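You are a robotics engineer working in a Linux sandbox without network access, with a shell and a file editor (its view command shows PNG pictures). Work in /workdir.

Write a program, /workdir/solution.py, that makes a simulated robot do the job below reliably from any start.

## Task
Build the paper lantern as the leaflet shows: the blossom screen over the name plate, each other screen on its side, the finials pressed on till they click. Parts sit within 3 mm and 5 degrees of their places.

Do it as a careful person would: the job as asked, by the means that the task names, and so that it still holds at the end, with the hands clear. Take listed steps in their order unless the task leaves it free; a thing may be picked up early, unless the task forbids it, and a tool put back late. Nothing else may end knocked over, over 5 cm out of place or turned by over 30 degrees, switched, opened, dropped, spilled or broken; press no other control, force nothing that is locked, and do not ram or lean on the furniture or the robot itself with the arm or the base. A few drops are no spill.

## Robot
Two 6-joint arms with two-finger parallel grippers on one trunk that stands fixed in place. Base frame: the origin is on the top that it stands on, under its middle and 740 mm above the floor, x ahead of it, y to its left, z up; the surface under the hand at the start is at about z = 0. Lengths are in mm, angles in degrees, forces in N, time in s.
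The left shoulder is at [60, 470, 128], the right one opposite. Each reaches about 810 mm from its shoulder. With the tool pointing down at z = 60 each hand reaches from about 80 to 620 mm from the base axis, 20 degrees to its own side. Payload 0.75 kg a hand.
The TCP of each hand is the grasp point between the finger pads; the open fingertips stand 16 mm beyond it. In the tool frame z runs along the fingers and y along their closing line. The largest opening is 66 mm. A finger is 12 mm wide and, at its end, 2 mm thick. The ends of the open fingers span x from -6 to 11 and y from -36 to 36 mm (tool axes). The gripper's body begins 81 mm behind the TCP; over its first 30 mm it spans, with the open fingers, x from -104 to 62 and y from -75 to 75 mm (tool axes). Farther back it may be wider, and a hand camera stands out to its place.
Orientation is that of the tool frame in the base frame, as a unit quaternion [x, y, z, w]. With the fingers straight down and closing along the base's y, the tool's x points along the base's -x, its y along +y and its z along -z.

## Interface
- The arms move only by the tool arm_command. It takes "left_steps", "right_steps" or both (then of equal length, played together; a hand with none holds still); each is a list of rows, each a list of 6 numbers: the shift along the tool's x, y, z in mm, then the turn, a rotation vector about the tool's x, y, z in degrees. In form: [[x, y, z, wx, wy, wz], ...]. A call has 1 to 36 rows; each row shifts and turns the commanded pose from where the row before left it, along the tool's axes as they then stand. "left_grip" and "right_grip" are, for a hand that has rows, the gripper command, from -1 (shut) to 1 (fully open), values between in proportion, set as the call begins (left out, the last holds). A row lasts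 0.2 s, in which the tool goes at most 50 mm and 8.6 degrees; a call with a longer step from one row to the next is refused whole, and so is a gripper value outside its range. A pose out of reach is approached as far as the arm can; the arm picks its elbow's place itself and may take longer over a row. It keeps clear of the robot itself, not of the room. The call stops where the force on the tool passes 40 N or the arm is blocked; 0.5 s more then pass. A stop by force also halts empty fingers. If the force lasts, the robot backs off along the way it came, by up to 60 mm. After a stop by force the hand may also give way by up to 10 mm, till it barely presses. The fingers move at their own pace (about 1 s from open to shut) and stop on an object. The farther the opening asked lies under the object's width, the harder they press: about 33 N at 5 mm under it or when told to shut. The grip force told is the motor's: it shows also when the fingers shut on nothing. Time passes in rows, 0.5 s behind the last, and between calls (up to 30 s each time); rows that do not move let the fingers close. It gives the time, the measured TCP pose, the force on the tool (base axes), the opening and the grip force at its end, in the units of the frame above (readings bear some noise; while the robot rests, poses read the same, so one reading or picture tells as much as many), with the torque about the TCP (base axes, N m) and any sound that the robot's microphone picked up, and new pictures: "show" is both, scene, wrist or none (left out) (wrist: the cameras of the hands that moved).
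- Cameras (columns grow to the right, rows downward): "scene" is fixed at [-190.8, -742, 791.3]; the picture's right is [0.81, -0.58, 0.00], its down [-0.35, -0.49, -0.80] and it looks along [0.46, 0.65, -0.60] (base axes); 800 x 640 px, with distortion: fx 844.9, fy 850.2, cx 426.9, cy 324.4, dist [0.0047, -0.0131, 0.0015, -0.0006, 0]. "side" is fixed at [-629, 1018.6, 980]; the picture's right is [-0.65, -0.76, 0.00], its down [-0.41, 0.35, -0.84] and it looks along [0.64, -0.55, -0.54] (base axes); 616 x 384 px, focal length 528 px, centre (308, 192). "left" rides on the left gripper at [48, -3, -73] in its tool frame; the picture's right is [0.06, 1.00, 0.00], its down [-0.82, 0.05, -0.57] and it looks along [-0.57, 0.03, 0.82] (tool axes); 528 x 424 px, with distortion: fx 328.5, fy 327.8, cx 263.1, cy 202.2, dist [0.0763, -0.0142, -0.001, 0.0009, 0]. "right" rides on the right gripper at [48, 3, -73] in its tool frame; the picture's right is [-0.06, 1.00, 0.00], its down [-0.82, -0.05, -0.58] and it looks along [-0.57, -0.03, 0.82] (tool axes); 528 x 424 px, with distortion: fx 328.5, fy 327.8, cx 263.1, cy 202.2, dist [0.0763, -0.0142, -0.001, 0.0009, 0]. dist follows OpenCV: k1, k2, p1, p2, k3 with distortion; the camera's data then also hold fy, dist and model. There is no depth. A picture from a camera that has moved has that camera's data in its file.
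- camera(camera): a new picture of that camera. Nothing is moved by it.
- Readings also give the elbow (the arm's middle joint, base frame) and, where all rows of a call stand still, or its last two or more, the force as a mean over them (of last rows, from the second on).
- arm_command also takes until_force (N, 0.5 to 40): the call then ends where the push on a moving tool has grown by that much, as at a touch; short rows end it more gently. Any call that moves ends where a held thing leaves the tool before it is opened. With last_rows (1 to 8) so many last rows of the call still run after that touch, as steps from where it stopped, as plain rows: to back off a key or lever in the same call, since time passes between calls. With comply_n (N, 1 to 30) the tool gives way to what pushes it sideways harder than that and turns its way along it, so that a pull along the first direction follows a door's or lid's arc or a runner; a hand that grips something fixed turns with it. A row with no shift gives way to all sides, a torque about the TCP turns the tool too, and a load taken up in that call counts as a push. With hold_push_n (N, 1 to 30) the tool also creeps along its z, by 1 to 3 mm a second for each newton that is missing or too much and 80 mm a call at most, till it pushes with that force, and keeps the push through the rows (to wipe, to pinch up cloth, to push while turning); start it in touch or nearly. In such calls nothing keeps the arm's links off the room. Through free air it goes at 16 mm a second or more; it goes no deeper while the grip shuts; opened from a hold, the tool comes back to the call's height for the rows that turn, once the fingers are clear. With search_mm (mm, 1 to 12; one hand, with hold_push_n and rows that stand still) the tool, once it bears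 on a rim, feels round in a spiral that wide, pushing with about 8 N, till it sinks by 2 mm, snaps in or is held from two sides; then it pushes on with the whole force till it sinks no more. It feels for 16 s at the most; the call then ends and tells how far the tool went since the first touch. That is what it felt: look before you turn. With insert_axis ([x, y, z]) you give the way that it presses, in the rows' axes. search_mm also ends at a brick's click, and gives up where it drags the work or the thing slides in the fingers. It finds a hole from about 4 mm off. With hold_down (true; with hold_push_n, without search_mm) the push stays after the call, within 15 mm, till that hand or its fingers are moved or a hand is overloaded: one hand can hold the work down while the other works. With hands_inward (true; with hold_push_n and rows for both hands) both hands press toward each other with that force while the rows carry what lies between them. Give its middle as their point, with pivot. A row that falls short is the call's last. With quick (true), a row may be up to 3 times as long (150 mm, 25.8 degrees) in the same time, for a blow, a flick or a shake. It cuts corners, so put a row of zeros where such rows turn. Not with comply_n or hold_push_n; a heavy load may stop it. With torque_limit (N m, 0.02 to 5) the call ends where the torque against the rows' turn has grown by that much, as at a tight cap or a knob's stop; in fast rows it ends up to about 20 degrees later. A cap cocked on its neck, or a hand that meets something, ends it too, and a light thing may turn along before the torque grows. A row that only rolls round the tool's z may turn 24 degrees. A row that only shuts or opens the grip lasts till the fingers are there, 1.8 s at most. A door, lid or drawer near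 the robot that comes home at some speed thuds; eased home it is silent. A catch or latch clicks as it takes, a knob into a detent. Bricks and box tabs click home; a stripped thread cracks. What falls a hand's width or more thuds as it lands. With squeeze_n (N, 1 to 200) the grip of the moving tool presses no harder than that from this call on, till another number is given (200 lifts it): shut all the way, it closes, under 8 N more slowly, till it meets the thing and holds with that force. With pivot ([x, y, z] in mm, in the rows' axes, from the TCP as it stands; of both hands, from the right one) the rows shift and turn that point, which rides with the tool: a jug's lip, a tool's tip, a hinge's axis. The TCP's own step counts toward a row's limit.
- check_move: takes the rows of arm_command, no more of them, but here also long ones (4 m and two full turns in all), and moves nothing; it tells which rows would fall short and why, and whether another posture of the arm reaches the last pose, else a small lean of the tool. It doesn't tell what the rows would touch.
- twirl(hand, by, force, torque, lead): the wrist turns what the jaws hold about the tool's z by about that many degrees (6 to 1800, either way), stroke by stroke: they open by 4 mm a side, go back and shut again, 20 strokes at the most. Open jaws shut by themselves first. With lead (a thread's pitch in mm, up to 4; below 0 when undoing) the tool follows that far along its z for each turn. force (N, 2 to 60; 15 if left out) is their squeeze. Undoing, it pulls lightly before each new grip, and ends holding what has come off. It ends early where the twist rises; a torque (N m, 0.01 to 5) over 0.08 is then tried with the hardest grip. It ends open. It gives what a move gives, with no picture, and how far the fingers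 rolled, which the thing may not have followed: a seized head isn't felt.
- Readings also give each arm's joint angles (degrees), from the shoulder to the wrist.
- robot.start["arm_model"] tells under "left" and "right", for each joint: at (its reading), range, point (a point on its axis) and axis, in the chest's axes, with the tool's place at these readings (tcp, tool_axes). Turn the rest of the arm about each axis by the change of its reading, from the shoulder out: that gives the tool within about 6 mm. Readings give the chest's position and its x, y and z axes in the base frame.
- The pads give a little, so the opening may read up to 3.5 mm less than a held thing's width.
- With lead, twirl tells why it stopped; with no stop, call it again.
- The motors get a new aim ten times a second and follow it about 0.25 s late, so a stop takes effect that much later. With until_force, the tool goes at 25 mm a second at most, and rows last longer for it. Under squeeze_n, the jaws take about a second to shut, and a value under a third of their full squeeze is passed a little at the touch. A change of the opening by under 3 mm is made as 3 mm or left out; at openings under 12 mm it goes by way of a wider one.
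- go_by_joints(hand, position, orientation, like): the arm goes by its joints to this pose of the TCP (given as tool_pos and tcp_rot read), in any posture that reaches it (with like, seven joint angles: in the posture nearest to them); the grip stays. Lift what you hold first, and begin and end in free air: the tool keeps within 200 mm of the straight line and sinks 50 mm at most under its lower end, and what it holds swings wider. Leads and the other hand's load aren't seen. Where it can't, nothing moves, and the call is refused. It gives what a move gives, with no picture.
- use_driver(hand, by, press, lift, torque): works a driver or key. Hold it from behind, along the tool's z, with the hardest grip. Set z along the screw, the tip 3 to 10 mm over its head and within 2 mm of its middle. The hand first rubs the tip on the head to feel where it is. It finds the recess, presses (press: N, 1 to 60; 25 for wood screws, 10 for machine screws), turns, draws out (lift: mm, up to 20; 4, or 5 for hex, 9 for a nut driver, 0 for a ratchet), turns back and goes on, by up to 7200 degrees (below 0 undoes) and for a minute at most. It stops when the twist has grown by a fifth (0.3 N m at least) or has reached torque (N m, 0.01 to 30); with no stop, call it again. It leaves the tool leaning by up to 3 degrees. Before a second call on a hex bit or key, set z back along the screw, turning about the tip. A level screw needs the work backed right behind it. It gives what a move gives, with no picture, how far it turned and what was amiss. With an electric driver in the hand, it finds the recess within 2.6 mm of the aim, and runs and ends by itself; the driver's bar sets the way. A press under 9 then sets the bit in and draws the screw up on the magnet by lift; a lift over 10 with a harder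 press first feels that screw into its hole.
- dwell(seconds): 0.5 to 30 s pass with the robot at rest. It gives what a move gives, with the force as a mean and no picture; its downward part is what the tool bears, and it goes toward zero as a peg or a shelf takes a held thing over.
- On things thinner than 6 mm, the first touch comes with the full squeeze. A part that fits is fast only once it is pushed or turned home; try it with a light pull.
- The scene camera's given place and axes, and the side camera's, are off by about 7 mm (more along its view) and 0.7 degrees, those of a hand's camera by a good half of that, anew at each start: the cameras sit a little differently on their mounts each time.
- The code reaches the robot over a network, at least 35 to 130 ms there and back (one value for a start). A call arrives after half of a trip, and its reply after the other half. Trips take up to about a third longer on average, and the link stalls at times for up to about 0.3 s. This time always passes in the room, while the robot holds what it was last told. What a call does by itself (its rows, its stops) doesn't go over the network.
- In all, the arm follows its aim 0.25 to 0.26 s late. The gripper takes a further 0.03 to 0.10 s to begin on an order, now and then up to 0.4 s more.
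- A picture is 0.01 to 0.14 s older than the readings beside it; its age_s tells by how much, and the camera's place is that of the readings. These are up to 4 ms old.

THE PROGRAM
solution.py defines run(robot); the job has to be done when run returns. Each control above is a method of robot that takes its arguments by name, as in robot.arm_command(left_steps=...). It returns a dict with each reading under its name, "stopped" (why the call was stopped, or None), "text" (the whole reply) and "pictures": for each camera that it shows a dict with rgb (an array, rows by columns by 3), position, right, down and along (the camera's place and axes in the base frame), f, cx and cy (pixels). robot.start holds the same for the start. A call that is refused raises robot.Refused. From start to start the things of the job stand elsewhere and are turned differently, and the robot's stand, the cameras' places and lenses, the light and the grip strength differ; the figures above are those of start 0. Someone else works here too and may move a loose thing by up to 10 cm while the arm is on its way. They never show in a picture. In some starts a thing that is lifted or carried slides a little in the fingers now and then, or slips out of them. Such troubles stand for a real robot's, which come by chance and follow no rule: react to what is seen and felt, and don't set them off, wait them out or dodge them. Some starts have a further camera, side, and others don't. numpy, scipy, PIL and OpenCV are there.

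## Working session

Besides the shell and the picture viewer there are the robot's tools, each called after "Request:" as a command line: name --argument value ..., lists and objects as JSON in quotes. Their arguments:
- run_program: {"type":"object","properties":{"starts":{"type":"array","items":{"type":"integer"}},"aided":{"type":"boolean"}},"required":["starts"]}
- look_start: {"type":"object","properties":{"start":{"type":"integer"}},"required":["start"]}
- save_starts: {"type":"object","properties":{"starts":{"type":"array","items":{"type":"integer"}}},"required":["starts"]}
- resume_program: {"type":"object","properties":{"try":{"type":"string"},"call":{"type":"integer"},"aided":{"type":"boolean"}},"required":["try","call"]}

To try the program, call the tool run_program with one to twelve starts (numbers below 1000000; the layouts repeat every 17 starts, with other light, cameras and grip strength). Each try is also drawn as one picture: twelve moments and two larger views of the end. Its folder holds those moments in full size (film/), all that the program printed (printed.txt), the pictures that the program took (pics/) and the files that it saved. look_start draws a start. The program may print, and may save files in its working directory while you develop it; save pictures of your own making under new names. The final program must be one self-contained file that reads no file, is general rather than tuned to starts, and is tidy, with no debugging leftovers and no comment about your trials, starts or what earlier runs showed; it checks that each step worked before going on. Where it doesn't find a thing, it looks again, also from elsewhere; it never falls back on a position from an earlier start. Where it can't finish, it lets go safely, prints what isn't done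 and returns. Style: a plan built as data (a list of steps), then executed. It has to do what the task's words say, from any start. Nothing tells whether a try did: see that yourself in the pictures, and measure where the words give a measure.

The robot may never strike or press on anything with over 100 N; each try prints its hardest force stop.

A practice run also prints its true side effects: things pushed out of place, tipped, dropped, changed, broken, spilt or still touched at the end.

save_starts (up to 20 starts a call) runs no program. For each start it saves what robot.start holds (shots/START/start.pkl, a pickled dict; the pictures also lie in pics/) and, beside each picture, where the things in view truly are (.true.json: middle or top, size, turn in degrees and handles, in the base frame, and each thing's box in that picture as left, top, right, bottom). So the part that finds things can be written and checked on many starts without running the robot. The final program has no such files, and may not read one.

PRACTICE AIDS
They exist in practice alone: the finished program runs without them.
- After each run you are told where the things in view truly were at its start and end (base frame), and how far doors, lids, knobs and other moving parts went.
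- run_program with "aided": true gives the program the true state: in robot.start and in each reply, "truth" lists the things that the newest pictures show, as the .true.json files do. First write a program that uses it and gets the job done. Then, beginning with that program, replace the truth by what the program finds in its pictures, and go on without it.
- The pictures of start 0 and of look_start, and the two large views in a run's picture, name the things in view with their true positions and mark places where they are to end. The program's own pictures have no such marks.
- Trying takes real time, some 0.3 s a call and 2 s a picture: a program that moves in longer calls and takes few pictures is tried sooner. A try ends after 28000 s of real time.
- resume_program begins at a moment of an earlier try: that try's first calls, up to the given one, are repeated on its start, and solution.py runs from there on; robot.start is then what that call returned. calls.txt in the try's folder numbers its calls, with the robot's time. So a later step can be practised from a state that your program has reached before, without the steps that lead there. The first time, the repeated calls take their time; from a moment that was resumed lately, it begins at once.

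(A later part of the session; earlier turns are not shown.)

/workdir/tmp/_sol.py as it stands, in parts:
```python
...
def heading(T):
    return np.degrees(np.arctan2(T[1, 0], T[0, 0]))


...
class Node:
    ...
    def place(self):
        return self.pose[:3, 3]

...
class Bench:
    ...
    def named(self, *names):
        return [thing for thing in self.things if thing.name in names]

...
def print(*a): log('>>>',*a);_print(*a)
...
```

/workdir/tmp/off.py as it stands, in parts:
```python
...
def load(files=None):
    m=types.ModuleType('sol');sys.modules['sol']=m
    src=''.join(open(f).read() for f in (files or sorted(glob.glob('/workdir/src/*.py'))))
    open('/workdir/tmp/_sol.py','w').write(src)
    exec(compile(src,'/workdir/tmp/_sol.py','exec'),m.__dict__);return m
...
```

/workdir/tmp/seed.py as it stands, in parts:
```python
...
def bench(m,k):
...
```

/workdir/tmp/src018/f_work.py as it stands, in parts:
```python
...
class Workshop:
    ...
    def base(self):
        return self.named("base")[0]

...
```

```bash
cd /workdir && cat src/f_bench.py
```

```text
# ---------------------------------------------------------------- looking and getting about

FLAT = np.array([1.0, 1, 0, 0, 0, 0.6])                 # the ways a thing can move on the table
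SLIDING = np.array([1.0, 0.1, 1, 0.3, 0.8, 0.2])        # the ways it can move between the pads
SEATED = np.array([0.5, 0.5, 0.5, 1, 1, 0.5])           # the ways it can move in its seat
ELBOW_ROOM = 25.0                                       # what the arms keep between them
LOOKOUTS = [(230, 110), (280, 300), (240, -110), (220, -290), (400, -130),
            (100, -200), (400, 100), (130, 260), (420, 330), (340, -400)]

Stance = namedtuple("Stance", "swing tilt distance")    # of a camera towards what it looks at
FROM_AFAR, FROM_ABOVE, FROM_THE_SIDE = Stance(0, -10, 390), Stance(0, -10, 310), Stance(0, 40, 230)


def hand_pose(place, yaw, tilt=0):
    """Fingers down at place, the camera looking towards yaw, the fingertips swung that way by tilt."""
    return pose(place) @ turn(Z, yaw) @ pose(axes=FINGERS_DOWN) @ turn(Y, -tilt)


def evidence(seen, thing=None):
    """What the edges say for the whole world, or for a thing and all that it holds."""
    return sum(backing.evidence for node, backing in seen.items() if thing in (None, *node.line()))


class Bench:
    """The arms, what is known of the things on the table, and the ways of learning more."""

    def __init__(self, robot):
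        self.world, self.things, self.dice = World(), [], np.random.default_rng(1)
        self.arms = self.left, self.right = [Arm(robot, self.world, side) for side in ("left", "right")]
        self.left.partner, self.right.partner = self.right, self.left
        self.base = self.add("base")
        screen_rack, post_rack = self.add("screen rack"), self.add("post rack")
        for colour, slot in zip(SCREENS, RACK_SLOTS):
            self.add(colour, screen_rack, slot)
        for hole in RACK_HOLES:
            self.add("post", post_rack, hole)
        self.crown = self.add("crown")
        for _ in CORNERS:
            self.add("finial")
        self.trunk = self.world.add("trunk", None, UPRIGHT, FIXED, SHAPES["trunk"])
        self.views, self.seen, self.glimpses, self.setbacks = [], {}, {}, 0
        self.votes = {thing: np.zeros(4) for thing in self.named(*MARKS)}
        for arm in self.arms:
            fit(self.world, [View(robot.start["pictures"][arm.side], arm.camera)], starts=8)

    def add(self, name, rack=None, slot=UPRIGHT):
        thing = self.world.add(name, rack, slot, 0.6 * SEATED, SHAPES[name])
        thing.found = rack is not None
        self.things.append(thing)
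        return thing

    def named(self, *names):
        return [thing for thing in self.things if thing.name in names]

    def standing(self):
        """The things that are known and that no hand holds."""
        return [t for t in (*self.things, self.trunk) if t.known and t not in (self.left.load, self.right.load)]

    def whim(self):
        """A little chance in a choice, so that a step that failed is tried in another way."""
        return self.dice.exponential(self.setbacks)

    # ---- room to move

    def room(self, points, ignore=None):
        """How far points keep from the table and all that stands on it."""
        least = min(90.0, points[:, 2].min() + 4)
        for thing in self.standing():
            local, corners = apply(inverse(thing.pose), points), thing.shape.corners
            margin = max(least, 0)
            local = local[((local > corners.min(0) - margin) & (local < corners.max(0) + margin)).all(1)]
            if thing is not ignore and len(local):
                least = min(least, *(solid.distance(local).min() for solid in thing.shape.solids))
        return least

    def clearance(self, arm, angles):
        links, hand = arm.bulk(angles)
        return min(self.room(links) - LINK_RADIUS, self.room(hand))

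    def apart(self, arm, way, others=None):
        """How far arm keeps from the other arm along a way."""
        other = arm.partner
        middles, radii = (np.concatenate(c) for c in zip(*map(other.balls, others or [other.angles])))
        return min((cdist(own, middles) - size[:, None] - radii).min() for own, size in map(arm.balls, way))

    def way_to(self, arm, target):
        """Joint angles that lead over everything to target; a load is kept low where there is room."""
        highest = max(POST_TOP + 6, *(apply(t.pose, t.shape.corners)[:, 2].max() for t in self.standing()))
        for height in [45, 100] * bool(arm.load) + [highest + 22]:
            rise, across, fall = arm.route(target, height)
            if height > highest or all(self.clearance(arm, angles) > 22 for angles in across):
                return rise + across + fall

    def go(self, arm, target, gap=None):
        way = self.way_to(arm, target)
        if self.apart(arm, way) < ELBOW_ROOM:
            self.park(arm.partner)
        arm.travel(way, gap)

    def park(self, arm):
        """Draw an arm back to its own side of the table."""
        place = arm.shoulder + [230, -0.1 * arm.shoulder[1], 130]
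        if length(arm.hand.place - place) > 40:
            arm.travel(self.way_to(arm, hand_pose(place, 0)))

    def watch(self, arm, point, stance, across=None, drop=0):
        """Bring arm's camera to where it sees point, as near to stance as there is room for.

        It looks square to the direction across if it can, and the other hand stays free to sink by drop.
        """
        other = arm.partner
        others = other.line(other.angles, up(other.hand.pose, -drop), 40) if drop else []
        options = []
        for swing, tilt, distance in itertools.product(range(-80, 81, 20), range(-20, 51, 10), range(230, 391, 40)):
            T = hand_pose((0, 0, 0), arm.bearing(point) + swing, tilt)
            sight = (T @ turn(Y, -22))[:3, 2]
            T[:3, 3] = point - distance * sight - apply(T, arm.camera.local[:3, 3])
            cost = (np.abs(np.subtract(stance, (swing, tilt, distance))) / [30, 10, 30]).sum() + 0.3 * self.whim()
            cost += 6 * (self.room(point - np.outer(np.arange(40, 220, 8), sight)) <= 0)
            options.append((cost + (0 if across is None else 6 * abs(sight @ across)), T))
        for _, T in sorted(options, key=lambda option: option[0])[:150]:
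            if self.room(apply(T, arm.outline())) > 30 and arm.strain(T) < 1:
                way = self.way_to(arm, T)
                if self.apart(arm, way) < ELBOW_ROOM and not other.load:
                    self.park(other)
                if min(self.apart(arm, way), self.apart(arm, way[-1:], others)) > ELBOW_ROOM:
                    arm.travel(way, None if arm.load else OPEN)
                    return True
        return False

    # ---- following known things

    def allow_for(self, thing, scale):
        """Allow for how a thing may have moved since the last look."""
        if thing in (self.left.load, self.right.load):
            self.world.loosen(thing, 0.7 * scale * SLIDING, inverse(thing.local))
        elif thing.parent is not None:
            self.world.loosen(thing, 0.07 * scale * SEATED)
        elif scale > 1 or "rack" not in thing.name:
            self.world.slide(thing, 0.3 * scale * FLAT)

    def lose(self, thing):
        self.world.hang(thing, None, thing.pose)
        thing.found = False
        if thing in self.votes:
            self.votes[thing] = np.zeros(4)

    def look(self, *arms):
        """Take pictures and bring the world up to date; what is no longer in its place is looked for in them."""
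        world, known = self.world, [thing for thing in self.things if thing.known]
        self.views = [arm.view() for arm in arms]
        for thing in known:
            self.allow_for(thing, 1)
        before = world.save()
        fit(world, self.views, starts=6)
        self.seen = support(world, self.views)
        doubtful = [thing for thing in known if evidence(self.seen, thing) < -7]
        if doubtful:
            first, seen = world.save(), self.seen
            world.restore(before)
            for arm in arms:
                arm.slacken(2)
            for thing in doubtful:
                self.allow_for(thing, 8 if thing.parent else 20)
            fit(world, self.views, starts=14)
            self.seen = support(world, self.views)
            if evidence(self.seen) < evidence(seen) + 16:
                world.restore(first)
                self.seen = seen
        gone = [thing for thing in doubtful if thing.parent is None and "rack" not in thing.name
                and self.seen[thing].evidence < -len(thing.shape.edges) ** 0.5 / 4 and self.seen[thing].share < 0.2]
        for thing in gone:
            self.lose(thing)
        if gone:
            self.detect()
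        self.read_marks()

    def read_marks(self):
        """Turn the base and the posts by the quarters that their marks have shown so far."""
        for thing, votes in self.votes.items():
            if thing.known and self.seen[thing].expected > 20 and self.seen[thing].share > 0.45:
                votes += sum(quarter_votes(self.world, view, thing) for view in self.views)
                self.world.spin(thing, turn(Z, 90 * votes.argmax()))
                votes[:] = np.roll(votes, -votes.argmax())

    # ---- finding things

    def sort_screens(self, rack, view, labels):
        """Tell by their colours which screen stands in which slot of the rack; tells whether that was plain."""
        band = list(itertools.product(range(-50, 51, 5), range(-12, 13, 2), [SCREEN_HEIGHT - 3]))
        seen = labels_at(view, labels, np.array([apply(rack.pose @ slot, band) for slot in RACK_SLOTS]))
        shares = np.array([(seen == rail).mean(1) for rail in RAILS])
        for screen, slot in zip(self.named(*SCREENS), shares.argmax(1)):
            self.world.hang(screen, rack, RACK_SLOTS[slot], 0.6 * SEATED)
        return shares.max(1).min() > 0.1 and len(set(shares.argmax(1))) == len(SCREENS)

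    def bear_out(self, thing, place, view, labels):
        """Put thing at place and fit it; gives the evidence of the edges if it and all that it holds show well."""
        world = self.world
        world.hang(thing, None, place)
        world.slide(thing, (30, 30, 3 * (thing is self.crown), 0, 0, 5))
        world.tie(thing, view.camera, thing.middle, np.linalg.svd([thing.middle - view.camera.place])[2][1:], 2.5)
        thing.found = True
        if thing.name == "screen rack" and not self.sort_screens(thing, view, labels):
            return 0
        fit(world, self.views, starts=10)
        self.seen = support(world, self.views)
        return evidence(self.seen, thing) * all(seen.expected > 12 and seen.share > (0.65 if node is thing else 0.5)
                                                for node, seen in self.seen.items() if thing in node.line())

    def recognise(self, thing, view, labels):
        """Match a thing by its colours; it is found if its edges bear the match out, else only glimpsed."""
        world = self.world
        points, materials = template(world, thing, self.dice)
        before = world.save()
        best = 0, before, self.seen
        for rank, rest in enumerate(RESTS[thing.name]):
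            score, place = best_match(world, view, labels, apply(rest, points), materials, self.dice)
            if score > 0.2:
                self.glimpses.setdefault(thing, apply(place @ rest, points).mean(0))
            for quarter in (0, 90)[:(score > 0.35) * (1 + (thing.name == "post rack"))]:
                merit = self.bear_out(thing, place @ rest @ turn(Z, quarter), view, labels) * (1 - 0.1 * rank)
                if merit > best[0]:
                    best = merit, world.save(), self.seen
                world.restore(before)
        world.restore(best[1])
        self.seen = best[2]
        return thing.found

    def detect(self):
        """Look through the newest pictures for all that is missing, the large things first."""
        self.glimpses = {}
        for view in self.views:
            labels, absent = None, set()
            for thing in self.things:
                if not thing.found and thing.name not in absent:
                    labels = unexplained(self.world, view) if labels is None else labels
                    if self.recognise(thing, view, labels):
                        labels = None
                    else:
                        absent.add(thing.name)

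    def look_at(self, point, stance):
        """Look at a point with whichever arm can."""
        for arm in sorted(self.arms, key=lambda arm: length(arm.shoulder - point)):
            if self.watch(arm, point, stance):
                self.look(arm)
                self.detect()
                return True
        return False

    def search(self, things, spots, swings=(0, 60, -60)):
        """Look at one spot after another, and again from other sides, till the things are found."""
        for swing, spot in itertools.product(swings, spots):
            if all(thing.known for thing in things):
                break
            self.look_at(np.r_[spot, 0.0], FROM_AFAR._replace(swing=swing))
            for thing, place in self.glimpses.items():
                if not thing.known and thing.name in (wanted.name for wanted in things):
                    self.look_at(place, FROM_ABOVE._replace(swing=swing))

    def orient(self, things):
        """Look at things from several sides till it is plain how each is turned."""
        for swing in (30, -30, 70, -70, 0):
            self.look_at(np.mean([thing.middle for thing in things], 0), Stance(swing, 0, 270))
            if all(self.votes[thing][0] - self.votes[thing][1:].max() > 0.8 for thing in things):
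                return
        raise Trouble(f"cannot see which way the {things[0].name} is turned")
```

```bash
cd /workdir && cat src/g_build.py src/h_plan.py
```

```text
# ---------------------------------------------------------------- taking and putting

def finial_grasp(yaw, tilt, depth):
    """A grasp of the dome, whose middle lies depth beyond the grasp point."""
    return hand_pose((0, 0, FINIAL_BALL), yaw, tilt) @ shift(-1.5, 0, -depth)


# grasps, lying: hand poses in the part's axes, for when it stands and when it lies
# width, opening: finger gaps; symmetry: the turn after which the part is alike
# lift: how far it is drawn straight out; stages: heights over its seat at which it meets something, highest first
Handling = namedtuple("Handling", "grasps lying width opening symmetry lift stages")
HANDLING = {
    "post": Handling(
        [hand_pose((0, 0, 108), yaw, tilt) for yaw in range(0, 360, 90) for tilt in (0, 8, -8, 16, -16, 24, -24)],
        [], 20, 36, 360, 25, [TENON]),
    "crown": Handling(
        [turn(Z, side) @ hand_pose((0, CROWN_BAR, 18), yaw, tilt)
         for side in range(0, 360, 90) for yaw in (0, 180) for tilt in (0, 12)],
        [], 28.7, 44, 90, 25, [POST_TOP - POST_BODY]),
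    "finial": Handling(
        [finial_grasp(yaw, tilt, 7) for yaw in range(0, 360, 20) for tilt in (0, 10, -10, 20, -20, 30)],
        [finial_grasp(0, 55, 9.5), finial_grasp(0, 90, 8), finial_grasp(180, -90, 8)],
        22.8, 38, 20, 25, [POST_TOP - POST_BODY - CROWN_TOP]),
    **dict.fromkeys(SCREENS, Handling(
        [turn(Z, yaw) @ hand_pose((-along, 0, SCREEN_HEIGHT - 2), 0, tilt)
         for yaw in (0, 180) for along in (18, 28) for tilt in (10, 18, 26, 34, 42)],
        [], 6, 26, 180, 30, [POST_TOP - TENON, POST_BODY - TENON])),
}
LAMP_HOLDER = Handling([hand_pose((0, 0, BASE_TOP + 19.5), yaw) for yaw in range(0, 360, 30)],
                       [], 47.6, OPEN, 360, 70, [0])
# the fingertips on a finial's dome, on either side of its spike
PRESSING = Handling([hand_pose((0, 0, 42), yaw) @ shift(-2.4) for yaw in range(0, 360, 30)], [], 12, 12, 30, 45, [0])
BETWEEN_ARMS = np.array([360.0, 15.0])                  # where both hands reach the table with ease
MOST_PUSH = 30.0                                        # N, on a finial

# host: what the part is put on, or None for the table; seat: the part's pose there
Move = namedtuple("Move", "cost arm part grasp host seat", defaults=[None] * 5)


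def is_lying(part):
    return lean(part.pose) > 45


def on(host, seat):
    return seat if host is None else host.pose @ seat


class Builder(Bench):
    """The steps of the job."""

    def __init__(self, robot):
        super().__init__(robot)
        self.mounted, self.brought, self.move, self.origin, self.base_goal = {}, set(), None, None, None

    def loose(self, name):
        return [part for part in self.named(name) if part not in self.mounted]

    # ---- choosing a move

    def awkwardness(self, arm, hand, rise, opening, part, strictness):
        """What speaks against having the hand at this pose and up to rise above it."""
        strain = max(arm.strain(hand), arm.strain(up(hand, rise)))
        if strain > 18:
            return np.inf
        points = np.vstack([apply(up(hand, rise * k), arm.body(opening)) for k in (0, 0.5, 1)])
        room = min(self.room(points, part), cdist(points[:, :2], [arm.shoulder[:2]]).min() - FOOT_RADIUS)
        swing, _, bend, _, pitch, roll = arm.nearest(up(hand, rise), READY)
        cramp = (2 * max(0, swing - 73) + max(0, pitch - 105)) / 20
        crowding = 6 * max(0, 6 - room) if room > -2 else np.inf
        return strictness * (strain + cramp) + crowding + max(0, 55 - bend) / 3 + abs(roll) / 30

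    def better_move(self, best, arm, part, host, seats, detour=0):
        """The easiest way for arm to bring part to one of the seats, unless the best move so far is easier."""
        handling, costs = HANDLING[part.name], {}

        def putting(hand):
            key = (np.round(hand, 2) + 0.0).tobytes()
            if key not in costs:
                rise = handling.stages[-1] + 14
                costs[key] = self.awkwardness(arm, hand, rise, handling.opening, part, 12)
            return costs[key]

        for grasp in sorted(handling.lying if is_lying(part) else handling.grasps, key=lambda grasp: -lean(grasp)):
            cost = detour + (180 - lean(part.pose @ grasp)) / 3 + self.whim()
            if cost < best.cost:
                cost += self.awkwardness(arm, part.pose @ grasp, handling.lift, handling.opening, part, 2)
            if cost < best.cost:
                seat = min(seats, key=lambda seat: putting(on(host, seat) @ grasp))
                cost += putting(on(host, seat) @ grasp)
                if cost < best.cost:
                    best = Move(cost, arm, part, grasp, host, seat)
        return best

    def base_cost(self, place, seats, limit):
        """How awkward the screens would be to put in with the base at place; limit at the most."""
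        now, self.base.local, cost = self.base.local, place, 0.0
        for colour, seat in seats.items():
            (screen,) = self.named(colour)
            cost += self.better_move(Move(limit - cost), self.left, screen, self.base, [seat, seat @ turn(Z, 180)]).cost
        self.base.local = now
        return cost

    def handy_base_place(self, seats):
        """Where to slide the base, by 4 cm at the most, if a screen's seat is hard to reach."""
        start = best = self.base.pose
        least = self.base_cost(start, seats, 1000)
        rim = self.base.shape.edges[::4, :3] * [1, 1, 0] + 30 * Z
        for distance, direction in itertools.product((25, 40), range(0, 360, 15)) if least > 90 else []:
            place = pose(apply(turn(Z, direction), distance * X)) @ start
            if self.room(apply(place, rim), self.base) > 21:
                cost = self.base_cost(place, seats, least)
                if cost < least - 3:
                    best, least = place, cost
        return best

    def free_spot(self, part):
        """The free place on the table that both hands reach best."""
        spots = [BETWEEN_ARMS + (x, y) for x in range(-120, 91, 10) for y in range(-90, 91, 15)]
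        return shift(*min((spot for spot in spots if self.room(np.array([[*spot, 45]]), part) > 46),
                          key=lambda spot: length((spot - BETWEEN_ARMS) * [1, 1.5]) + 5 * self.whim()))

    def next_move(self, name, host, seat):
        """Straight to the seat if that is easy; else a finial is stood between the arms, or laid there more handily."""
        parts = [part for part in self.loose(name) if part.known]
        parts = [part for part in parts if part.parent is host] or parts
        turns = [turn(Z, degrees) for degrees in range(0, 360, HANDLING[name].symmetry)]
        best = Move(np.inf)
        for part in parts:
            if name != "finial" or part in self.brought or part.parent is host:
                best = self.better_move(best, self.left, part, host, [seat @ T for T in turns])
        if best.arm is None and name == "finial":
            for (rest, detour), part, arm in itertools.product(zip(RESTS[name], (0, 80)), parts, self.arms[::-1]):
                if is_lying(part) or rest is UPRIGHT:
                    seats = [spot @ T @ rest for spot in [self.free_spot(part)] for T in turns]
                    best = self.better_move(best, arm, part, None, seats, detour)
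        if best.arm is None:
            raise Trouble(f"sees no way to take the {name}")
        return best

    # ---- taking

    def holds(self, arm, handling):
        return handling.width - 3.8 < arm.gap < handling.width + 2.5

    def confirm(self, part, planned):
        """Make sure that the last look showed part where and as the move was planned."""
        if part.known and part.parent is None and part.name == "finial" and self.seen[part].share < 0.7:
            self.lose(part)
            self.detect()
        unclear = part.known and self.seen[part].share < 0.4
        if unclear and part.parent:
            self.allow_for(part.parent, 25)
        elif unclear:
            self.lose(part)
        if unclear or not part.known or length(step_between(planned, part.pose)) > 15:
            raise Trouble(f"the {part.name} is not where it was")

    def close_on(self, arm, part, grasp, handling):
        """Come down on a part, guided by the hand's camera, and shut the fingers."""
        planned = part.pose
        self.go(arm, up(part.pose @ grasp, 75), handling.opening)
        self.look(arm)
        if self.seen[part].expected > 12 or not part.known:
            self.confirm(part, planned)
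        arm.ease(up(part.pose @ grasp, 38), 12)
        self.look(arm)
        self.confirm(part, planned)
        for tolerance in (3, 4, 5):
            for height in (20, 8, 0):
                arm.ease(up(part.pose @ grasp, height), 4 + height / 4, free=height > 0)
            if length(apply(part.pose @ grasp, (0, 0, 0)) - arm.hand.place) < tolerance:
                break
        arm.set_gap(0)
        if not self.holds(arm, handling):
            arm.set_gap(handling.opening)
            raise Trouble(f"the fingers missed the {part.name}")

    def take(self, move):
        _, arm, part, grasp, _, _ = move
        handling = HANDLING[part.name]
        self.close_on(arm, part, grasp, handling)
        self.move, self.origin, arm.load = move, (part.parent, part.local), part
        offset = step_between(arm.hand.pose, part.pose @ grasp) * [1, 0, 1, 0, 1, 0]
        self.world.hang(part, arm.hand, step_pose(offset) @ inverse(grasp))
        self.world.loosen(part, (1, 0.6, 1, 1.5, 1.5, 1.2), grasp)
        arm.ease(up(arm.hand.pose, handling.lift), 6, free=False)
        self.look(arm)

    # ---- putting

    def hand_over(self, arm, host, seat, height):
        """The hand's pose with its load that high over the seat."""
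        if not self.holds(arm, HANDLING[arm.load.name]):
            raise Trouble(f"the {arm.load.name} has slipped out")
        return up(on(host, seat) @ inverse(arm.load.local), height)

    def let_go(self, arm, host, local, spread):
        part = arm.load
        arm.set_gap(HANDLING[part.name].opening)
        self.world.hang(part, host, local)
        self.world.slide(part, spread)
        arm.load = self.move = None
        arm.ease(up(arm.hand.pose, 55), 10, free=False)

    def put_down(self, arm, host, seat):
        self.go(arm, self.hand_over(arm, host, seat, 38))
        self.look(arm)
        for height in (26, 14, 6, 1.5, -0.5):
            arm.ease(self.hand_over(arm, host, seat, height), free=height > 0)
        self.let_go(arm, host, seat, 1.5 * FLAT)
        self.look(arm)

    def insert(self, arm, host, seat):
        """Lower what arm holds into its seat, watched by both hands' cameras."""
        part, watcher = arm.load, arm.partner
        stages = HANDLING[part.name].stages

        def bring(height, **options):
            arm.ease(self.hand_over(arm, host, seat, height), **options)

        def miss():
            return step_between(on(host, seat), part.pose)

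        self.go(arm, self.hand_over(arm, host, seat, stages[0] + 30))
        self.watch(watcher, up(on(host, seat), stages[-1])[:3, 3], FROM_THE_SIDE,
                   on(host, seat)[:3, 0] if part.name in SCREENS else None, stages[0] + 30)
        self.allow_for(part, 4)
        self.look(arm, watcher)
        for stage in stages:
            for tolerance in (1.1, 1.3, 1.6):       # the joints follow best on a steady way down
                bring(stage + 17)
                for height in (10, 4):
                    bring(stage + height)
                    self.look(arm, watcher)
                if length(miss()[:2]) < tolerance:
                    break
        entry, end = stages[-1] - 8, 2 if part.name == "finial" else 0
        for number, height in enumerate(np.linspace(entry, end, int((entry - end + 15) / 16) + 1)):
            bring(height, free=False)
            if miss()[2] > height + 4.5 or length(miss()[:2]) > 6:
                raise Trouble(f"the {part.name} does not go in")
            if number % 3 == 0 and height > 4:
                self.look(arm, watcher)
        self.let_go(arm, host, up(seat, end), 1.5 * SEATED)
        for neighbour in self.mounted:
            self.allow_for(neighbour, 6)
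        self.look(arm, watcher)

    def push(self, arm, part, seat):
        """Set the fingertips on a finial and push harder and harder, up to its click or the most that is safe."""
        touch = min(PRESSING.grasps, key=lambda touch: self.whim() + self.awkwardness(
            arm, on(self.crown, seat) @ touch, PRESSING.lift, PRESSING.opening, part, 12))
        self.go(arm, up(on(self.crown, seat) @ touch, PRESSING.lift), PRESSING.opening)
        for height in (26, 15, 8):
            self.look(arm, arm.partner)
            arm.ease(up(on(self.crown, seat) @ touch, height))
        if not self.sits(part, self.crown, seat):
            raise Trouble("the finial is not on its pin")
        start = arm.aim
        for depth in np.arange(10, 70, 2.5):
            arm.follow([arm.nearest(up(arm.tool(start), -depth), start)], 2.6)
            if "snap" in arm.heard or arm.force[2] > MOST_PUSH:
                break
        arm.follow([start], 10, gap=PRESSING.opening + 4)
        arm.ease(up(arm.hand.pose, 30), 10)

    def sits(self, part, host, seat):
        """Whether the last look bears out that part is in that seat."""
        miss = step_between(on(host, seat), part.pose)
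        return (part.known and self.seen[part].evidence > -0.15 * self.seen[part].expected - 5
                and length(miss[:2]) < 3 and abs(miss[2]) < 4 and length(miss[3:5]) < 5)

    def accept(self, name, host, seat):
        """Count the part that was last put on host as mounted, if it sits well."""
        for part in (part for part in self.loose(name) if part.parent is host):
            if self.sits(part, host, seat):
                self.mounted[part] = host, seat
                return True
            self.allow_for(part, 60)
        return False

    # ---- the steps

    def survey(self):
        """Find the large things and see how the base and the posts are turned."""
        large = self.named("screen rack", "post rack", "crown")
        self.find_base()
        self.search(large, LOOKOUTS)
        for thing in large:
            if not thing.known:
                raise Trouble(f"cannot find the {thing.name}")
        self.orient(self.named("post"))

    def find_base(self):
        self.search([self.base], LOOKOUTS)
        if not self.base.known:
            raise Trouble("cannot find the base")
        self.orient([self.base])

    def slide_base(self, seats):
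        """Slide the base a little by its lamp holder, if the left hand cannot reach all its sides."""
        arm, base = self.left, self.base
        self.base_goal = self.handy_base_place(seats) if self.base_goal is None else self.base_goal
        if length(self.base_goal[:3, 3] - base.place) < 10:
            return
        grasp = min(LAMP_HOLDER.grasps, key=lambda grasp: self.whim() + sum(
            self.awkwardness(arm, T @ grasp, 70, OPEN, base, 2) for T in (base.pose, self.base_goal)))
        self.close_on(arm, base, grasp, LAMP_HOLDER)
        start = arm.hand.place
        try:
            arm.drag(self.base_goal[:3, 3] - base.place)
        finally:
            self.world.hang(base, None, pose((arm.hand.place - start) * [1, 1, 0]) @ base.pose, 4 * FLAT)
            arm.set_gap(OPEN)
        arm.ease(up(arm.hand.pose, 75), 10, free=False)
        self.look(arm)
        self.find_base()
        if length(self.base_goal[:3, 3] - base.place) > 10:
            raise Trouble("the base has not followed the hand")

    def look_over(self, name):
        """Check where the loose parts of a kind are now, and search for those that are missing."""
        parts = self.loose(name)
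        places = [part.middle for part in parts if part.known]
        if places:
            self.look_at(np.mean(places, 0), FROM_ABOVE)
        for part in parts:
            spots = sorted([part.place[:2], *LOOKOUTS], key=lambda spot: length(spot - part.place[:2]))
            self.search([part], spots, (0,) if any(other.known for other in parts) else (0, 60, -60))

    def mount(self, name, host_name, seat):
        """Bring a part of that name to its seat, by way of the table if need be."""
        (host,) = self.named(host_name)
        if self.setbacks and self.move is None:
            self.look_over(name)
            if self.accept(name, host, seat):
                return
        for _ in range(4):
            if self.move is None:
                self.take(self.next_move(name, host, seat))
            _, arm, part, _, _, goal = self.move
            if self.move.host is host:
                self.insert(arm, host, goal)
                break
            self.put_down(arm, None, goal)
            self.brought.add(part)
        if not self.accept(name, host, seat):
            raise Trouble(f"the {name} is not in its seat")

    def press_home(self, seat):
        """Press a finial that rests on its pin till it clicks."""
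        arm = self.left
        (part,) = [part for part, (_, place) in self.mounted.items() if place is seat]
        if not self.setbacks:
            arm.heard = ""
        if "snap" not in arm.heard:
            self.push(arm, part, seat)
        if "snap" not in arm.heard:
            raise Trouble("the finial has not clicked")
        self.world.hang(part, self.crown, seat, 0.6 * SEATED)

    def inspect(self):
        """Look at the lantern from both sides."""
        for arm in self.arms:
            self.watch(arm, self.base.place + 120 * Z, Stance(0, 30, 310))
        self.look(*self.arms)
        for part, (host, seat) in self.mounted.items():
            if not self.sits(part, host, seat):
                raise Trouble(f"a {part.name} is not in its place")

    def recover(self):
        """After a setback: note what has left the fingers and lift the hands out of the work."""
        self.setbacks += 1
        for arm in self.arms:
            arm.set_gap(None)
            if arm.load and not self.holds(arm, HANDLING[arm.load.name]):
                arm.set_gap(HANDLING[arm.load.name].opening)
                self.lose(arm.load)
                arm.load = self.move = None
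            if self.room(apply(arm.hand.pose, arm.outline())) < 25:
                arm.ease(up(arm.hand.pose, 30), 8, free=False)
        if not self.base.known:
            self.find_base()

    def stand_back(self):
        """Put back what is still held and draw both arms away."""
        for arm in self.arms:
            if arm.load:
                self.put_down(arm, *self.origin)
            self.park(arm)


# ---------------------------------------------------------------- the plan

Step = namedtuple("Step", "title action arguments")
POST_FOOT = BASE_TOP - TENON
ATTEMPTS = 5


def post_step(corner):
    """The grooves of a post face along the two sides that meet at its corner."""
    seat = shift(*CORNERS[corner], POST_FOOT) @ turn(Z, 180 + 90 * corner)
    return Step(f"set a post at corner {corner + 1}", Builder.mount, ("post", "base", seat))


def screen_seat(side):
    """Sides are named as seen from the name plate."""
    quarter = ("right", "back", "left", "front").index(side)
    return turn(Z, 90 * quarter) @ shift(CORNERS[0][0], 0, BASE_TOP) @ turn(Z, 90)


def finial_steps(corner):
    seat = shift(*CORNERS[corner], CROWN_TOP)
    return [Step("look over the finials", Builder.look_over, ("finial",)),
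            Step(f"set a finial on pin {corner + 1}", Builder.mount, ("finial", "crown", seat)),
            Step(f"press home the finial on pin {corner + 1}", Builder.press_home, (seat,))]


# by the colour of the top rail: snowflake, leaf, blossom and bamboo, in the leaflet's order
SCREEN_SEATS = {"blue": screen_seat("left"), "red": screen_seat("back"),
                "pink": screen_seat("front"), "green": screen_seat("right")}
PLAN = [
    Step("find the parts", Builder.survey, ()),
    Step("bring the base within reach", Builder.slide_base, (SCREEN_SEATS,)),
    *(post_step(corner) for corner in (0, 3, 1, 2)),
    *(Step(f"slide in the {colour} screen", Builder.mount, (colour, "base", seat))
      for colour, seat in SCREEN_SEATS.items()),
    Step("lay on the crown", Builder.mount, ("crown", "base", shift(z=POST_FOOT + POST_BODY))),
    *(step for corner in range(4) for step in finial_steps(corner)),
    Step("check the lantern", Builder.inspect, ()),
]


def carry_out(builder, step, setbacks):
    """Try a step till it has worked; tells whether it has."""
    builder.setbacks = 0
    for attempt in range(ATTEMPTS):
        try:
            if attempt:
                builder.recover()
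            step.action(builder, *step.arguments)
            return True
        except setbacks as trouble:
            print(f"{step.title}: {trouble}")
    return False


def run(robot):
    builder, setbacks = Builder(robot), (Trouble, robot.Refused)
    left_to_do = list(itertools.dropwhile(lambda step: carry_out(builder, step, setbacks), PLAN))
    last = Step("draw the hands clear", Builder.stand_back, ())
    left_to_do += [] if carry_out(builder, last, setbacks) else [last]
    print("Not done: " + "; ".join(step.title for step in left_to_do) if left_to_do else "The lantern is built.")
```

```bash
cd /workdir; ls; ls tmp; cat tmp/mk.sh tmp/dev.py tmp/mkres.sh tmp/seed.py tmp/lg.sh
```

```text
__pycache__
pics
runs
shots
solution.py
src
start0
tmp
_sol.py
a.png
aid.py
b.png
cal1.pkl
cal1.py
cal2.pkl
cal2.py
cal3.py
col.npy
dev.py
dims.py
e1.py
e2.py
e3.py
e4.py
e5.py
e6.py
e7.py
e8.py
ease015.pkl
ed.py
ev.py
exlib.py
fake.py
fin.py
fin2.py
fin_018_start2.pkl
fin_018_start4.pkl
fin_018_start8.pkl
fr.py
joint.py
k.py
kin.py
lay.py
leaf.py
leaf2.py
lg.sh
m0.png
m1.png
m2.png
mk.sh
mkres.sh
mo.py
mont.py
o1.txt
o2.txt
off.py
pl.py
rec.py
res.py
seed.py
show.py
sl_018_start2.pkl
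sl_018_start4.pkl
sl_018_start6.pkl
sl_018_start8.pkl
sol015.py
sol018.py
sol019.py
sol020.py
sol021.py
sol022.py
sol023.py
sol024.py
sol025.py
sol026.py
src018
stiff.py
stiff2.py
t1.py
t10.py
t11.py
t12.py
t13.py
t14.py
t15.py
t16.py
t17.py
t18.py
t19.py
t2.py
t20.py
t21.py
t22.py
t23.py
t3.py
t4.py
t5.py
t6.py
t7.py
t8.py
t9.py
#!/bin/bash
# usage: mk.sh extra.py ...
cd /workdir; cat src/*.py tmp/rec.py "$@" > solution.py; python3 -m py_compile solution.py


import pickle,time,os
np.set_printoptions(precision=2,suppress=True,linewidth=200)
_print=print
def log(*a):
    with open('log.txt','a') as f: _print(*a,file=f)
def print(*a): log('>>>',*a);_print(*a)
def overlay(world,view,sc=2):
    e=expected_edges(world,view)
    o,s=find_edges(view,e,np.full(len(e.owner),4.))
    ok=((np.abs(o)<1.2)&(s>.15)).any(1)
    im=cv2.resize((255*(np.clip(view.rgb,0,255)/255)**.75).astype('u1')[...,::-1].copy(),None,fx=sc,fy=sc,interpolation=cv2.INTER_CUBIC)
    for p,k in zip(e.pixel,ok):
        cv2.circle(im,tuple(np.round(((p+.5)*sc-.5)*16).astype(int)),16,(0,255,0) if k else (255,0,255),-1,cv2.LINE_AA,4)
    return im
def _wrap(cls,name,after=None,before=None):
    f=getattr(cls,name)
    def g(s,*a,**k):
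        if before: before(s,*a,**k)
        r=f(s,*a,**k)
        if after: after(s,r,*a,**k)
        return r
    g.__name__=name;setattr(cls,name,g)
def _n(s): return s.left.robot.count
def _seen(s): return ' '.join(f'{t.name[:8]}:{a}/{b:.2f}' for t,(a,b) in s.seen.items() if a>5 and t.name!='finger')
def _draw(s):
    for v in s.views: cv2.imwrite(f'o{_n(s):03d}_{"left" if v.camera is s.left.camera else "right"}.jpg',overlay(s.world,v))
def _looked(s,r,*arms):
    log('look',_n(s),''.join(a.side[0] for a in arms),_seen(s));_draw(s);m=getattr(s,'move',None)
    if m: log('    miss',step_between(on(m.host,m.seat),m.part.pose),'inhand',step_between(np.eye(4),m.part.local@m.grasp),m.arm.gap,m.arm.force)
_wrap(Bench,'look',_looked)
def _rec(s,r,t,v,l):
    if r: log('found',t.name,t.middle,round(heading(t.pose)),round(lean(t.pose)),_seen(s));_draw(s)
_wrap(Bench,'recognise',_rec)
_wrap(Bench,'lose',None,lambda s,t:log('LOSE',_n(s),t.name,t.middle,s.seen.get(t)))
_wrap(Bench,'watch',lambda s,r,arm,p,*a,**k:log('watch',arm.side,r,p,arm.hand.place,round(180-lean(arm.hand.pose))))
_wrap(Bench,'orient',lambda s,r,ts:log('oriented',[(t.name,np.round(t.place[:2]),round(heading(t.pose)),s.votes[t]) for t in ts]))
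_wrap(Builder,'next_move',lambda s,m,*a:log('MOVE',_n(s),m.part.name,m.arm.side,round(m.cost,1),'from',m.part.place,'tilt',round(180-lean(m.part.pose@m.grasp)),'to',on(m.host,m.seat)[:3,3]))
_wrap(Builder,'close_on',lambda s,r,arm,part,grasp,h:log('  closed',_n(s),step_between(part.pose@grasp,arm.hand.pose),arm.gap))
_wrap(Builder,'press_home',lambda s,r,seat:log('  pressed',_n(s)))
_wrap(Builder,'sits',lambda s,r,part,host,seat:log('SITS',part.name,r,step_between(on(host,seat),part.pose),s.seen[part].expected,round(s.seen[part].share,2)))
def flat_pose(x,y,z,a): return shift(x,y,z)@turn(Z,a)
def offs(arm): return np.array([heading(inverse(l@turn(Z,a))@j.local) for l,a,j in zip(arm.links,arm.angles,arm.joints)])
class _P(pickle.Pickler):
    def persistent_id(s,o):
        if isinstance(o,Recorder): return 'robot'
        if isinstance(o,type) and globals().get(o.__name__) is o: return 'c:'+o.__name__
        for k,v in SHAPES.items():
            if o is v: return 's:'+k
def dump_state(shop,extra=None):
    v,shop.views=shop.views,[]
    _P(open(f'state{_n(shop)}.pkl','wb')).dump((shop,extra));shop.views=v
def load_state(f,robot):
    class U(pickle.Unpickler):
        def persistent_load(s,k): return robot if k=='robot' else globals()[k[2:]] if k[0]=='c' else SHAPES[k[2:]]
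    return U(open(f,'rb')).load()
_carry=carry_out
def carry_out(b,step,sb):
    i=next((i for i,s in enumerate(PLAN) if s is step),-1)
    log('=====',_n(b),i,step.title,round(time.process_time()));dump_state(b,i);return _carry(b,step,sb)
_run=run
def run(robot): _run(Recorder(robot))
_bm=best_match
def best_match(w,v,l,p,mat,d):
    o=_bm(w,v,l,p,mat,d)
    if o[0]>.1: log('   match',MATERIALS[np.bincount(mat).argmax()],round(o[0],2),o[1][:3,3],round(heading(o[1])))
    return o
_wrap(Bench,'bear_out',lambda s,r,t,*a:log('   bear',t.name,round(r),t.place,' '.join(f'{n.name[:6]}:{a}/{b:.2f}' for n,(a,b) in s.seen.items() if t in n.line())))
#!/bin/bash
# mkres.sh run call stop [extra.py]
cd /workdir; cat src/*.py tmp/rec.py tmp/dev.py tmp/res.py $4 > solution.py
echo "CALL=$2;STATE='/workdir/runs/$1/state$2.pkl';STOP=$3" >> solution.py; python3 -m py_compile solution.py
from off import *
import json
def bench(m,k):
    class Rb: start=pickle.load(open(f'/workdir/shots/{k}/start.pkl','rb'))
    th={}
    for f in glob.glob(f'/workdir/shots/{k}/pics/*.true.json'):
        for t in json.load(open(f))['things']: th[(t['name'],tuple(t['centre']))]=t
    T=list(th.values());g=lambda k:[t for t in T if k in t['name']]
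    fit,m.fit=m.fit,lambda *a,**k:None
    s=m.Builder(Rb);m.fit=fit
    P=lambda t,z=0:m.shift(*t['centre'][:2],z)@m.turn(m.Z,t['yaw'])
    def put(t,T): t.local=T;t.found=True
    put(s.base,P(g('base')[0]));put(s.crown,P(g('crown')[0],10))
    put(s.named('post rack')[0],m.shift(*np.mean([t['centre'][:2] for t in g('post')],0)))
    put(s.named('screen rack')[0],m.shift(*np.mean([t['centre'][:2] for t in g('screen')],0)))
    for c,k in zip(('green','blue','pink','red'),m.RACK_SLOTS): s.named(c)[0].local=k
    for p in s.named('post'): p.local=p.local@m.turn(m.Z,min(g('post'),key=lambda t:np.linalg.norm(t['centre'][:2]-p.place[:2]))['yaw'])
    for f,t in zip(s.named('finial'),g('finial')): put(f,P(t))
    return s
def dry(m,s,steps,verbose=False):
    out=[]
    for st in steps:
        if st.action.__name__!='mount': continue
        name,h,seat=st.arguments;h=s.named(h)[0]
        for _ in range(4):
            t=time.time()
            try: mv=s.next_move(name,h,seat)
            except m.Trouble: out.append((name,np.inf));break
            out.append((name,mv.cost));s.world.hang(mv.part,mv.host,mv.seat)
            if verbose: print(name,mv.arm.side,round(mv.cost,1),round(180-m.lean(mv.grasp)),round(time.time()-t,1))
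            if mv.host: s.mounted[mv.part]=(h,mv.seat);break
    return out
#!/bin/bash
# lg.sh run from-pattern to-pattern : compact log
awk "/$2/,/$3/" /workdir/runs/$1/log.txt | grep -v -E "match|bear" | sed -E 's/(screen r|post rac):[0-9]+\/[0-9.]+ ?//g' | sed -E "s/(${4:-xxx}):[0-9]+\/[0-9.]+ ?//g; s/ +/ /g" | cut -c1-${W:-170}
```

```bash
cd /workdir && cat tmp/off.py tmp/rec.py tmp/res.py tmp/ed.py; cat src/*.py > tmp/_sol.py; cat > tmp/t24.py <<'E'
from seed import *
m=load()
for k in range(17):
    s=bench(m,k)
    print(k,'base',s.base.place[:2].round(),round(m.heading(s.base.pose)),'srack',s.named('screen rack')[0].place[:2].round(),'prack',s.named('post rack')[0].place[:2].round(),'crown',s.crown.place[:2].round(),'fin',[tuple(f.place[:2].round().astype(int).tolist()) for f in s.named('finial')])
E
cd tmp && python3 t24.py
```

```text
import sys,types,pickle,glob,time,numpy as np,cv2
sys.path.insert(0,'/workdir/tmp')
np.set_printoptions(precision=2,suppress=True,linewidth=200)
def load(files=None):
    m=types.ModuleType('sol');sys.modules['sol']=m
    src=''.join(open(f).read() for f in (files or sorted(glob.glob('/workdir/src/*.py'))))
    open('/workdir/tmp/_sol.py','w').write(src)
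    exec(compile(src,'/workdir/tmp/_sol.py','exec'),m.__dict__);return m
def overlay(m,world,view,sc=2):
    e=m.expected_edges(world,view)
    o,s=m.find_edges(view,e,np.full(len(e.owner),4.))
    ok=((np.abs(o)<1.2)&(s>.15)).any(1)
    im=cv2.resize((255*(np.clip(view.rgb,0,255)/255)**.75).astype('u1')[...,::-1].copy(),None,fx=sc,fy=sc,interpolation=cv2.INTER_CUBIC)
    for p,k in zip(e.pixel,ok):
        cv2.circle(im,tuple(np.round(((p+.5)*sc-.5)*16).astype(int)),16 if sc>1.2 else 10,(0,255,0) if k else (255,0,255),-1,cv2.LINE_AA,4)
    return im
def mosaic(ims,nc,f='/workdir/tmp/a.png'):
    ims=list(ims)
    while len(ims)%nc: ims.append(ims[0]*0)
    cv2.imwrite(f,np.vstack([np.hstack(ims[i:i+nc]) for i in range(0,len(ims),nc)]))
def readrec(d,pics=True):
    out=[];f=open(d+'/rec.pkl','rb')
    while True:
        try: n,k,r=pickle.load(f)
        except Exception: return out
        if pics:
            for p in (r.get('pictures') or {}).values(): p['rgb']=cv2.imdecode(p['rgb'],1)
        out.append((n,k,r))

class Done(Exception): pass
class Replay:
    class Refused(Exception): pass
    def __init__(s,d,stop=None):
        s.R=readrec(glob.glob('/workdir/runs/'+d+'*')[0]);s.start=s.R[0][2];s.i=0;s.stop=stop
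    def __getattr__(s,name):
        def call(**k):
            s.i+=1
            if s.i>=len(s.R) or (s.stop and s.i>s.stop): raise Done()
            n,kk,r=s.R[s.i]
            assert n==name and kk.get('camera')==k.get('camera'),(s.i,n,name)
            if 'refused' in r: raise s.Refused(r['refused'])
            return r
        return call
def replay(m,d,stop=None):
    import os
    r=Replay(d,stop);m.Recorder=lambda x:x
    os.makedirs('/workdir/runs/off',exist_ok=True);os.chdir('/workdir/runs/off')
    try: m.run(r)
    except Done: pass
    os.chdir('/workdir');return r

class Rc:
    def __init__(s,r): s.r=r;s.start=r.start;s.Refused=r.Refused
    count=property(lambda s:s.r.i)
    def __getattr__(s,n): return getattr(s.r,n)
def from_state(m,run,n):
    m.Recorder=Rc;r=Replay(run);r.i=n
    return (r,)+m.load_state(glob.glob(f'/workdir/runs/{run}*/state{n}.pkl')[0],Rc(r))


class Recorder:
    def __init__(s,robot):
        import pickle
        s.count=0;s._r=robot;s.start=robot.start;s.Refused=robot.Refused;s._f=open('rec.pkl','wb');s._p=pickle;s._save('start',{},robot.start)
    def _save(s,name,k,r):
        r=dict(r)
        if r.get('pictures'): r['pictures']={c:{**p,'rgb':cv2.imencode('.png',np.asarray(p['rgb']))[1]} for c,p in r['pictures'].items()}
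        s._p.dump((name,k,r),s._f);s._f.flush()
    def __getattr__(s,name):
        def call(**k):
            s.count+=1
            try: r=getattr(s._r,name)(**k)
            except s._r.Refused as e:
                s._save(name,k,{'refused':str(e)});raise
            s._save(name,k,r);return r
        return call

def run(robot):
    r=Recorder(robot);r.count=CALL
    b,i=load_state(STATE,r)
    if not hasattr(b,'brought'): b.brought=set()
    for a in b.arms: a.robot=r
    sb=(Trouble,robot.Refused)
    left=list(itertools.dropwhile(lambda step: carry_out(b,step,sb),PLAN[i:STOP]))
    print('left',[s.title for s in left])
def sub(f,a,b,n=1):
    f='/workdir/'+f;s=open(f).read();assert s.count(a)>=1,(f,a);open(f,'w').write(s.replace(a,b,n))
def cut(f,a,b,new):
    f='/workdir/'+f;s=open(f).read();i=s.index(a);j=s.index(b,i) if b else len(s);open(f,'w').write(s[:i]+new+s[j:])
0 base [178. 100.] -102 srack [225. -95.] prack [215. 315.] crown [376. 335.] fin [(84, -111), (92, -251), (188, -207), (174, -292)]
1 base [234. 127.] -90 srack [225. -95.] prack [215. 314.] crown [379. 315.] fin [(152, -219), (187, -282), (318, -196), (298, -292)]
2 base [225. 114.] -77 srack [225. -95.] prack [215. 314.] crown [380. 336.] fin [(97, -86), (151, -298), (386, -112), (174, -228)]
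3 base [250.  71.] -82 srack [ 225. -145.] prack [215. 264.] crown [380. 285.] fin [(210, -276), (173, -319), (312, -246), (296, -341)]
4 base [244. 111.] -108 srack [225. -95.] prack [215. 314.] crown [401. 343.] fin [(334, -103), (86, -267), (277, -186), (335, -237)]
5 base [236. 132.] -92 srack [225. -95.] prack [215. 315.] crown [372. 341.] fin [(141, -200), (149, -264), (361, -117), (261, -258)]
6 base [238. 126.] -93 srack [225. -95.] prack [215. 314.] crown [390. 326.] fin [(87, -133), (120, -289), (392, -224), (255, -205)]
7 base [168. 132.] -105 srack [225. -95.] prack [215. 315.] crown [382. 305.] fin [(104, -136), (222, -212), (359, -85), (382, -138)]
8 base [225. 116.] -99 srack [225. -95.] prack [215. 314.] crown [396. 330.] fin [(310, -245), (105, -168), (265, -191), (204, -215)]
9 base [190. 139.] -83 srack [225. -95.] prack [215. 314.] crown [395. 320.] fin [(119, -186), (103, -286), (359, -86), (389, -251)]
10 base [173.  97.] -100 srack [225. -95.] prack [215. 314.] crown [390. 316.] fin [(79, -204), (155, -204), (167, -249), (327, -307)]
11 base [211.  52.] -87 srack [ 225. -145.] prack [215. 264.] crown [391. 254.] fin [(328, -251), (143, -364), (389, -146), (179, -274)]
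12 base [194.  72.] -80 srack [ 225. -145.] prack [215. 264.] crown [390. 285.] fin [(97, -182), (403, -147), (335, -282), (0, 0)]
13 base [216. 116.] -103 srack [225. -95.] prack [215. 314.] crown [407. 327.] fin [(115, -140), (146, -305), (133, -183), (354, -193)]
14 base [223. 117.] -105 srack [225. -95.] prack [215. 315.] crown [397. 334.] fin [(108, -238), (335, -170), (302, -226), (396, -267)]
15 base [218. 103.] -71 srack [275. -95.] prack [265. 314.] crown [443. 315.] fin [(163, -204), (239, -231), (408, -202), (286, -279)]
16 base [194. 130.] -85 srack [225. -95.] prack [215. 315.] crown [390. 332.] fin [(178, -223), (113, -253), (378, -107), (280, -211)]
```

```bash
cd /workdir && ls runs | tail -20; cat tmp/fr.py tmp/ev.py; python3 tmp/ev.py 026_start11 | head -20; ls runs/026_start11; grep -E "MOVE|>>>|=====" runs/026_start11/log.txt
```

```text
020_start11
020_start12
021_start1
021_start11
021_start12
021_start5
021_start7
021_start9
022_start1
022_start12
023_start0
023_start10
023_start11
023_start12
023_start7
023_start9
024_start11
025_start11
026_start11
off
from off import *
R=readrec(glob.glob("runs/"+sys.argv[1]+"*")[0],False);side=sys.argv[4] if len(sys.argv)>4 else 'left'
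for i in range(int(sys.argv[2]),int(sys.argv[3])+1):
    n,k,r=R[i]
    if n=='camera' : continue
    fin=[t for t in r.get('truth',[]) if 'finial' in t['name'] and t['centre'][2]>100]
    print(i,len(k.get(side+'_steps',[])),r.get(side+'_tool_pos'),r.get(side+'_ft_force'),r.get(side+'_finger_gap'),r.get('heard') or '',r.get('stopped') or '')
from off import *
# events in a run: stops, sounds, out of reach
for d in sorted(glob.glob('runs/'+sys.argv[1]+'*')):
    R=readrec(d,False);print('==',d,len(R))
    for i,(n,k,r) in enumerate(R):
        ev=[x for x in(r.get('stopped'),r.get('heard'),r.get('refused')) if x]+[l for l in r.get('text','').split('\n') if 'out of reach' in l]
        if ev and ev!=['snap']:
            s='left' if 'left_steps' in k else 'right'
            print(i,s,r.get(s+'_tool_pos'),r.get(s+'_finger_gap'),[e[:90] for e in ev])
== runs/026_start11 133
104 right [399.3, 15.3, 90.5] 21.1 ['stopped in row 8 (right hand): the force on the tool passed its limit at 45 N (the reading']
111 right [400.0, 12.6, 89.8] 21.1 ['stopped in row 4 (right hand): the force on the tool passed its limit at 42 N (the reading']
118 right [400.9, 14.0, 89.6] 21.1 ['stopped in row 8 (right hand): the force on the tool passed its limit at 41 N (the reading']
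125 right [398.7, 13.2, 89.8] 21.1 ['stopped in row 4 (right hand): the force on the tool passed its limit at 40 N (the reading']
132 right [400.9, 14.7, 89.7] 21.1 ['stopped in row 9 (right hand): the force on the tool passed its limit at 44 N (the reading']
calls.txt
film
film.png
log.txt
o535_right.jpg
o537_right.jpg
o539_right.jpg
o541_right.jpg
o543_right.jpg
o545_right.jpg
o551_right.jpg
o553_right.jpg
o561_right.jpg
o564_left.jpg
o569_right.jpg
o571_left.jpg
o573_left.jpg
o582_left.jpg
o586_left.jpg
o586_right.jpg
o590_left.jpg
o590_right.jpg
o593_left.jpg
o593_right.jpg
o599_left.jpg
o599_right.jpg
o602_left.jpg
o602_right.jpg
o605_left.jpg
o605_right.jpg
o608_left.jpg
o608_right.jpg
o621_right.jpg
o623_right.jpg
o625_right.jpg
o631_right.jpg
o634_right.jpg
o641_right.jpg
o648_right.jpg
o655_right.jpg
o662_right.jpg
pics
printed.txt
rec.pkl
solution.py
state532.pkl
state541.pkl
state599.pkl
state619.pkl
state621.pkl
===== 532 11 look over the finials 1
===== 541 12 set a finial on pin 1 9
MOVE 541 finial right 46.7 from [ 176.94 -272.12    0.  ] tilt 10 to [390.  15.   0.]
MOVE 561 finial left 12.6 from [387.85  14.12   0.  ] tilt 10 to [308.16 122.64 155.84]
>>> set a finial on pin 1: the finial is not where it was
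MOVE 569 finial left 14.0 from [392.74  13.09   0.  ] tilt 10 to [307.92 122.12 155.81]
===== 599 13 press home the finial on pin 1 29
===== 619 14 look over the finials 33
===== 621 15 set a finial on pin 2 34
MOVE 621 finial right 51.5 from [ 386.8 -144.7   -0. ] tilt 10 to [390.  15.   0.]
>>> set a finial on pin 2: the right arm did not get through: stopped in row 8 (right hand): the force on the tool passed its limit at 45 N (the readings are from after the stop); the commanded pose is now the measured one
>>> set a finial on pin 2: the right arm did not get through: stopped in row 4 (right hand): the force on the tool passed its limit at 42 N (the readings are from after the stop); the commanded pose is now the measured one
>>> set a finial on pin 2: the right arm did not get through: stopped in row 8 (right hand): the force on the tool passed its limit at 41 N (the readings are from after the stop); the commanded pose is now the measured one
>>> set a finial on pin 2: the right arm did not get through: stopped in row 4 (right hand): the force on the tool passed its limit at 40 N (the readings are from after the stop); the commanded pose is now the measured one
>>> set a finial on pin 2: the right arm did not get through: stopped in row 9 (right hand): the force on the tool passed its limit at 44 N (the readings are from after the stop); the commanded pose is now the measured one
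>>> left ['set a finial on pin 2', 'press home the finial on pin 2', 'look over the finials', 'set a finial on pin 3', 'press home the finial on pin 3', 'look over the finials', 'set a finial on pin 4', 'press home the finial on pin 4', 'check the lantern']
```

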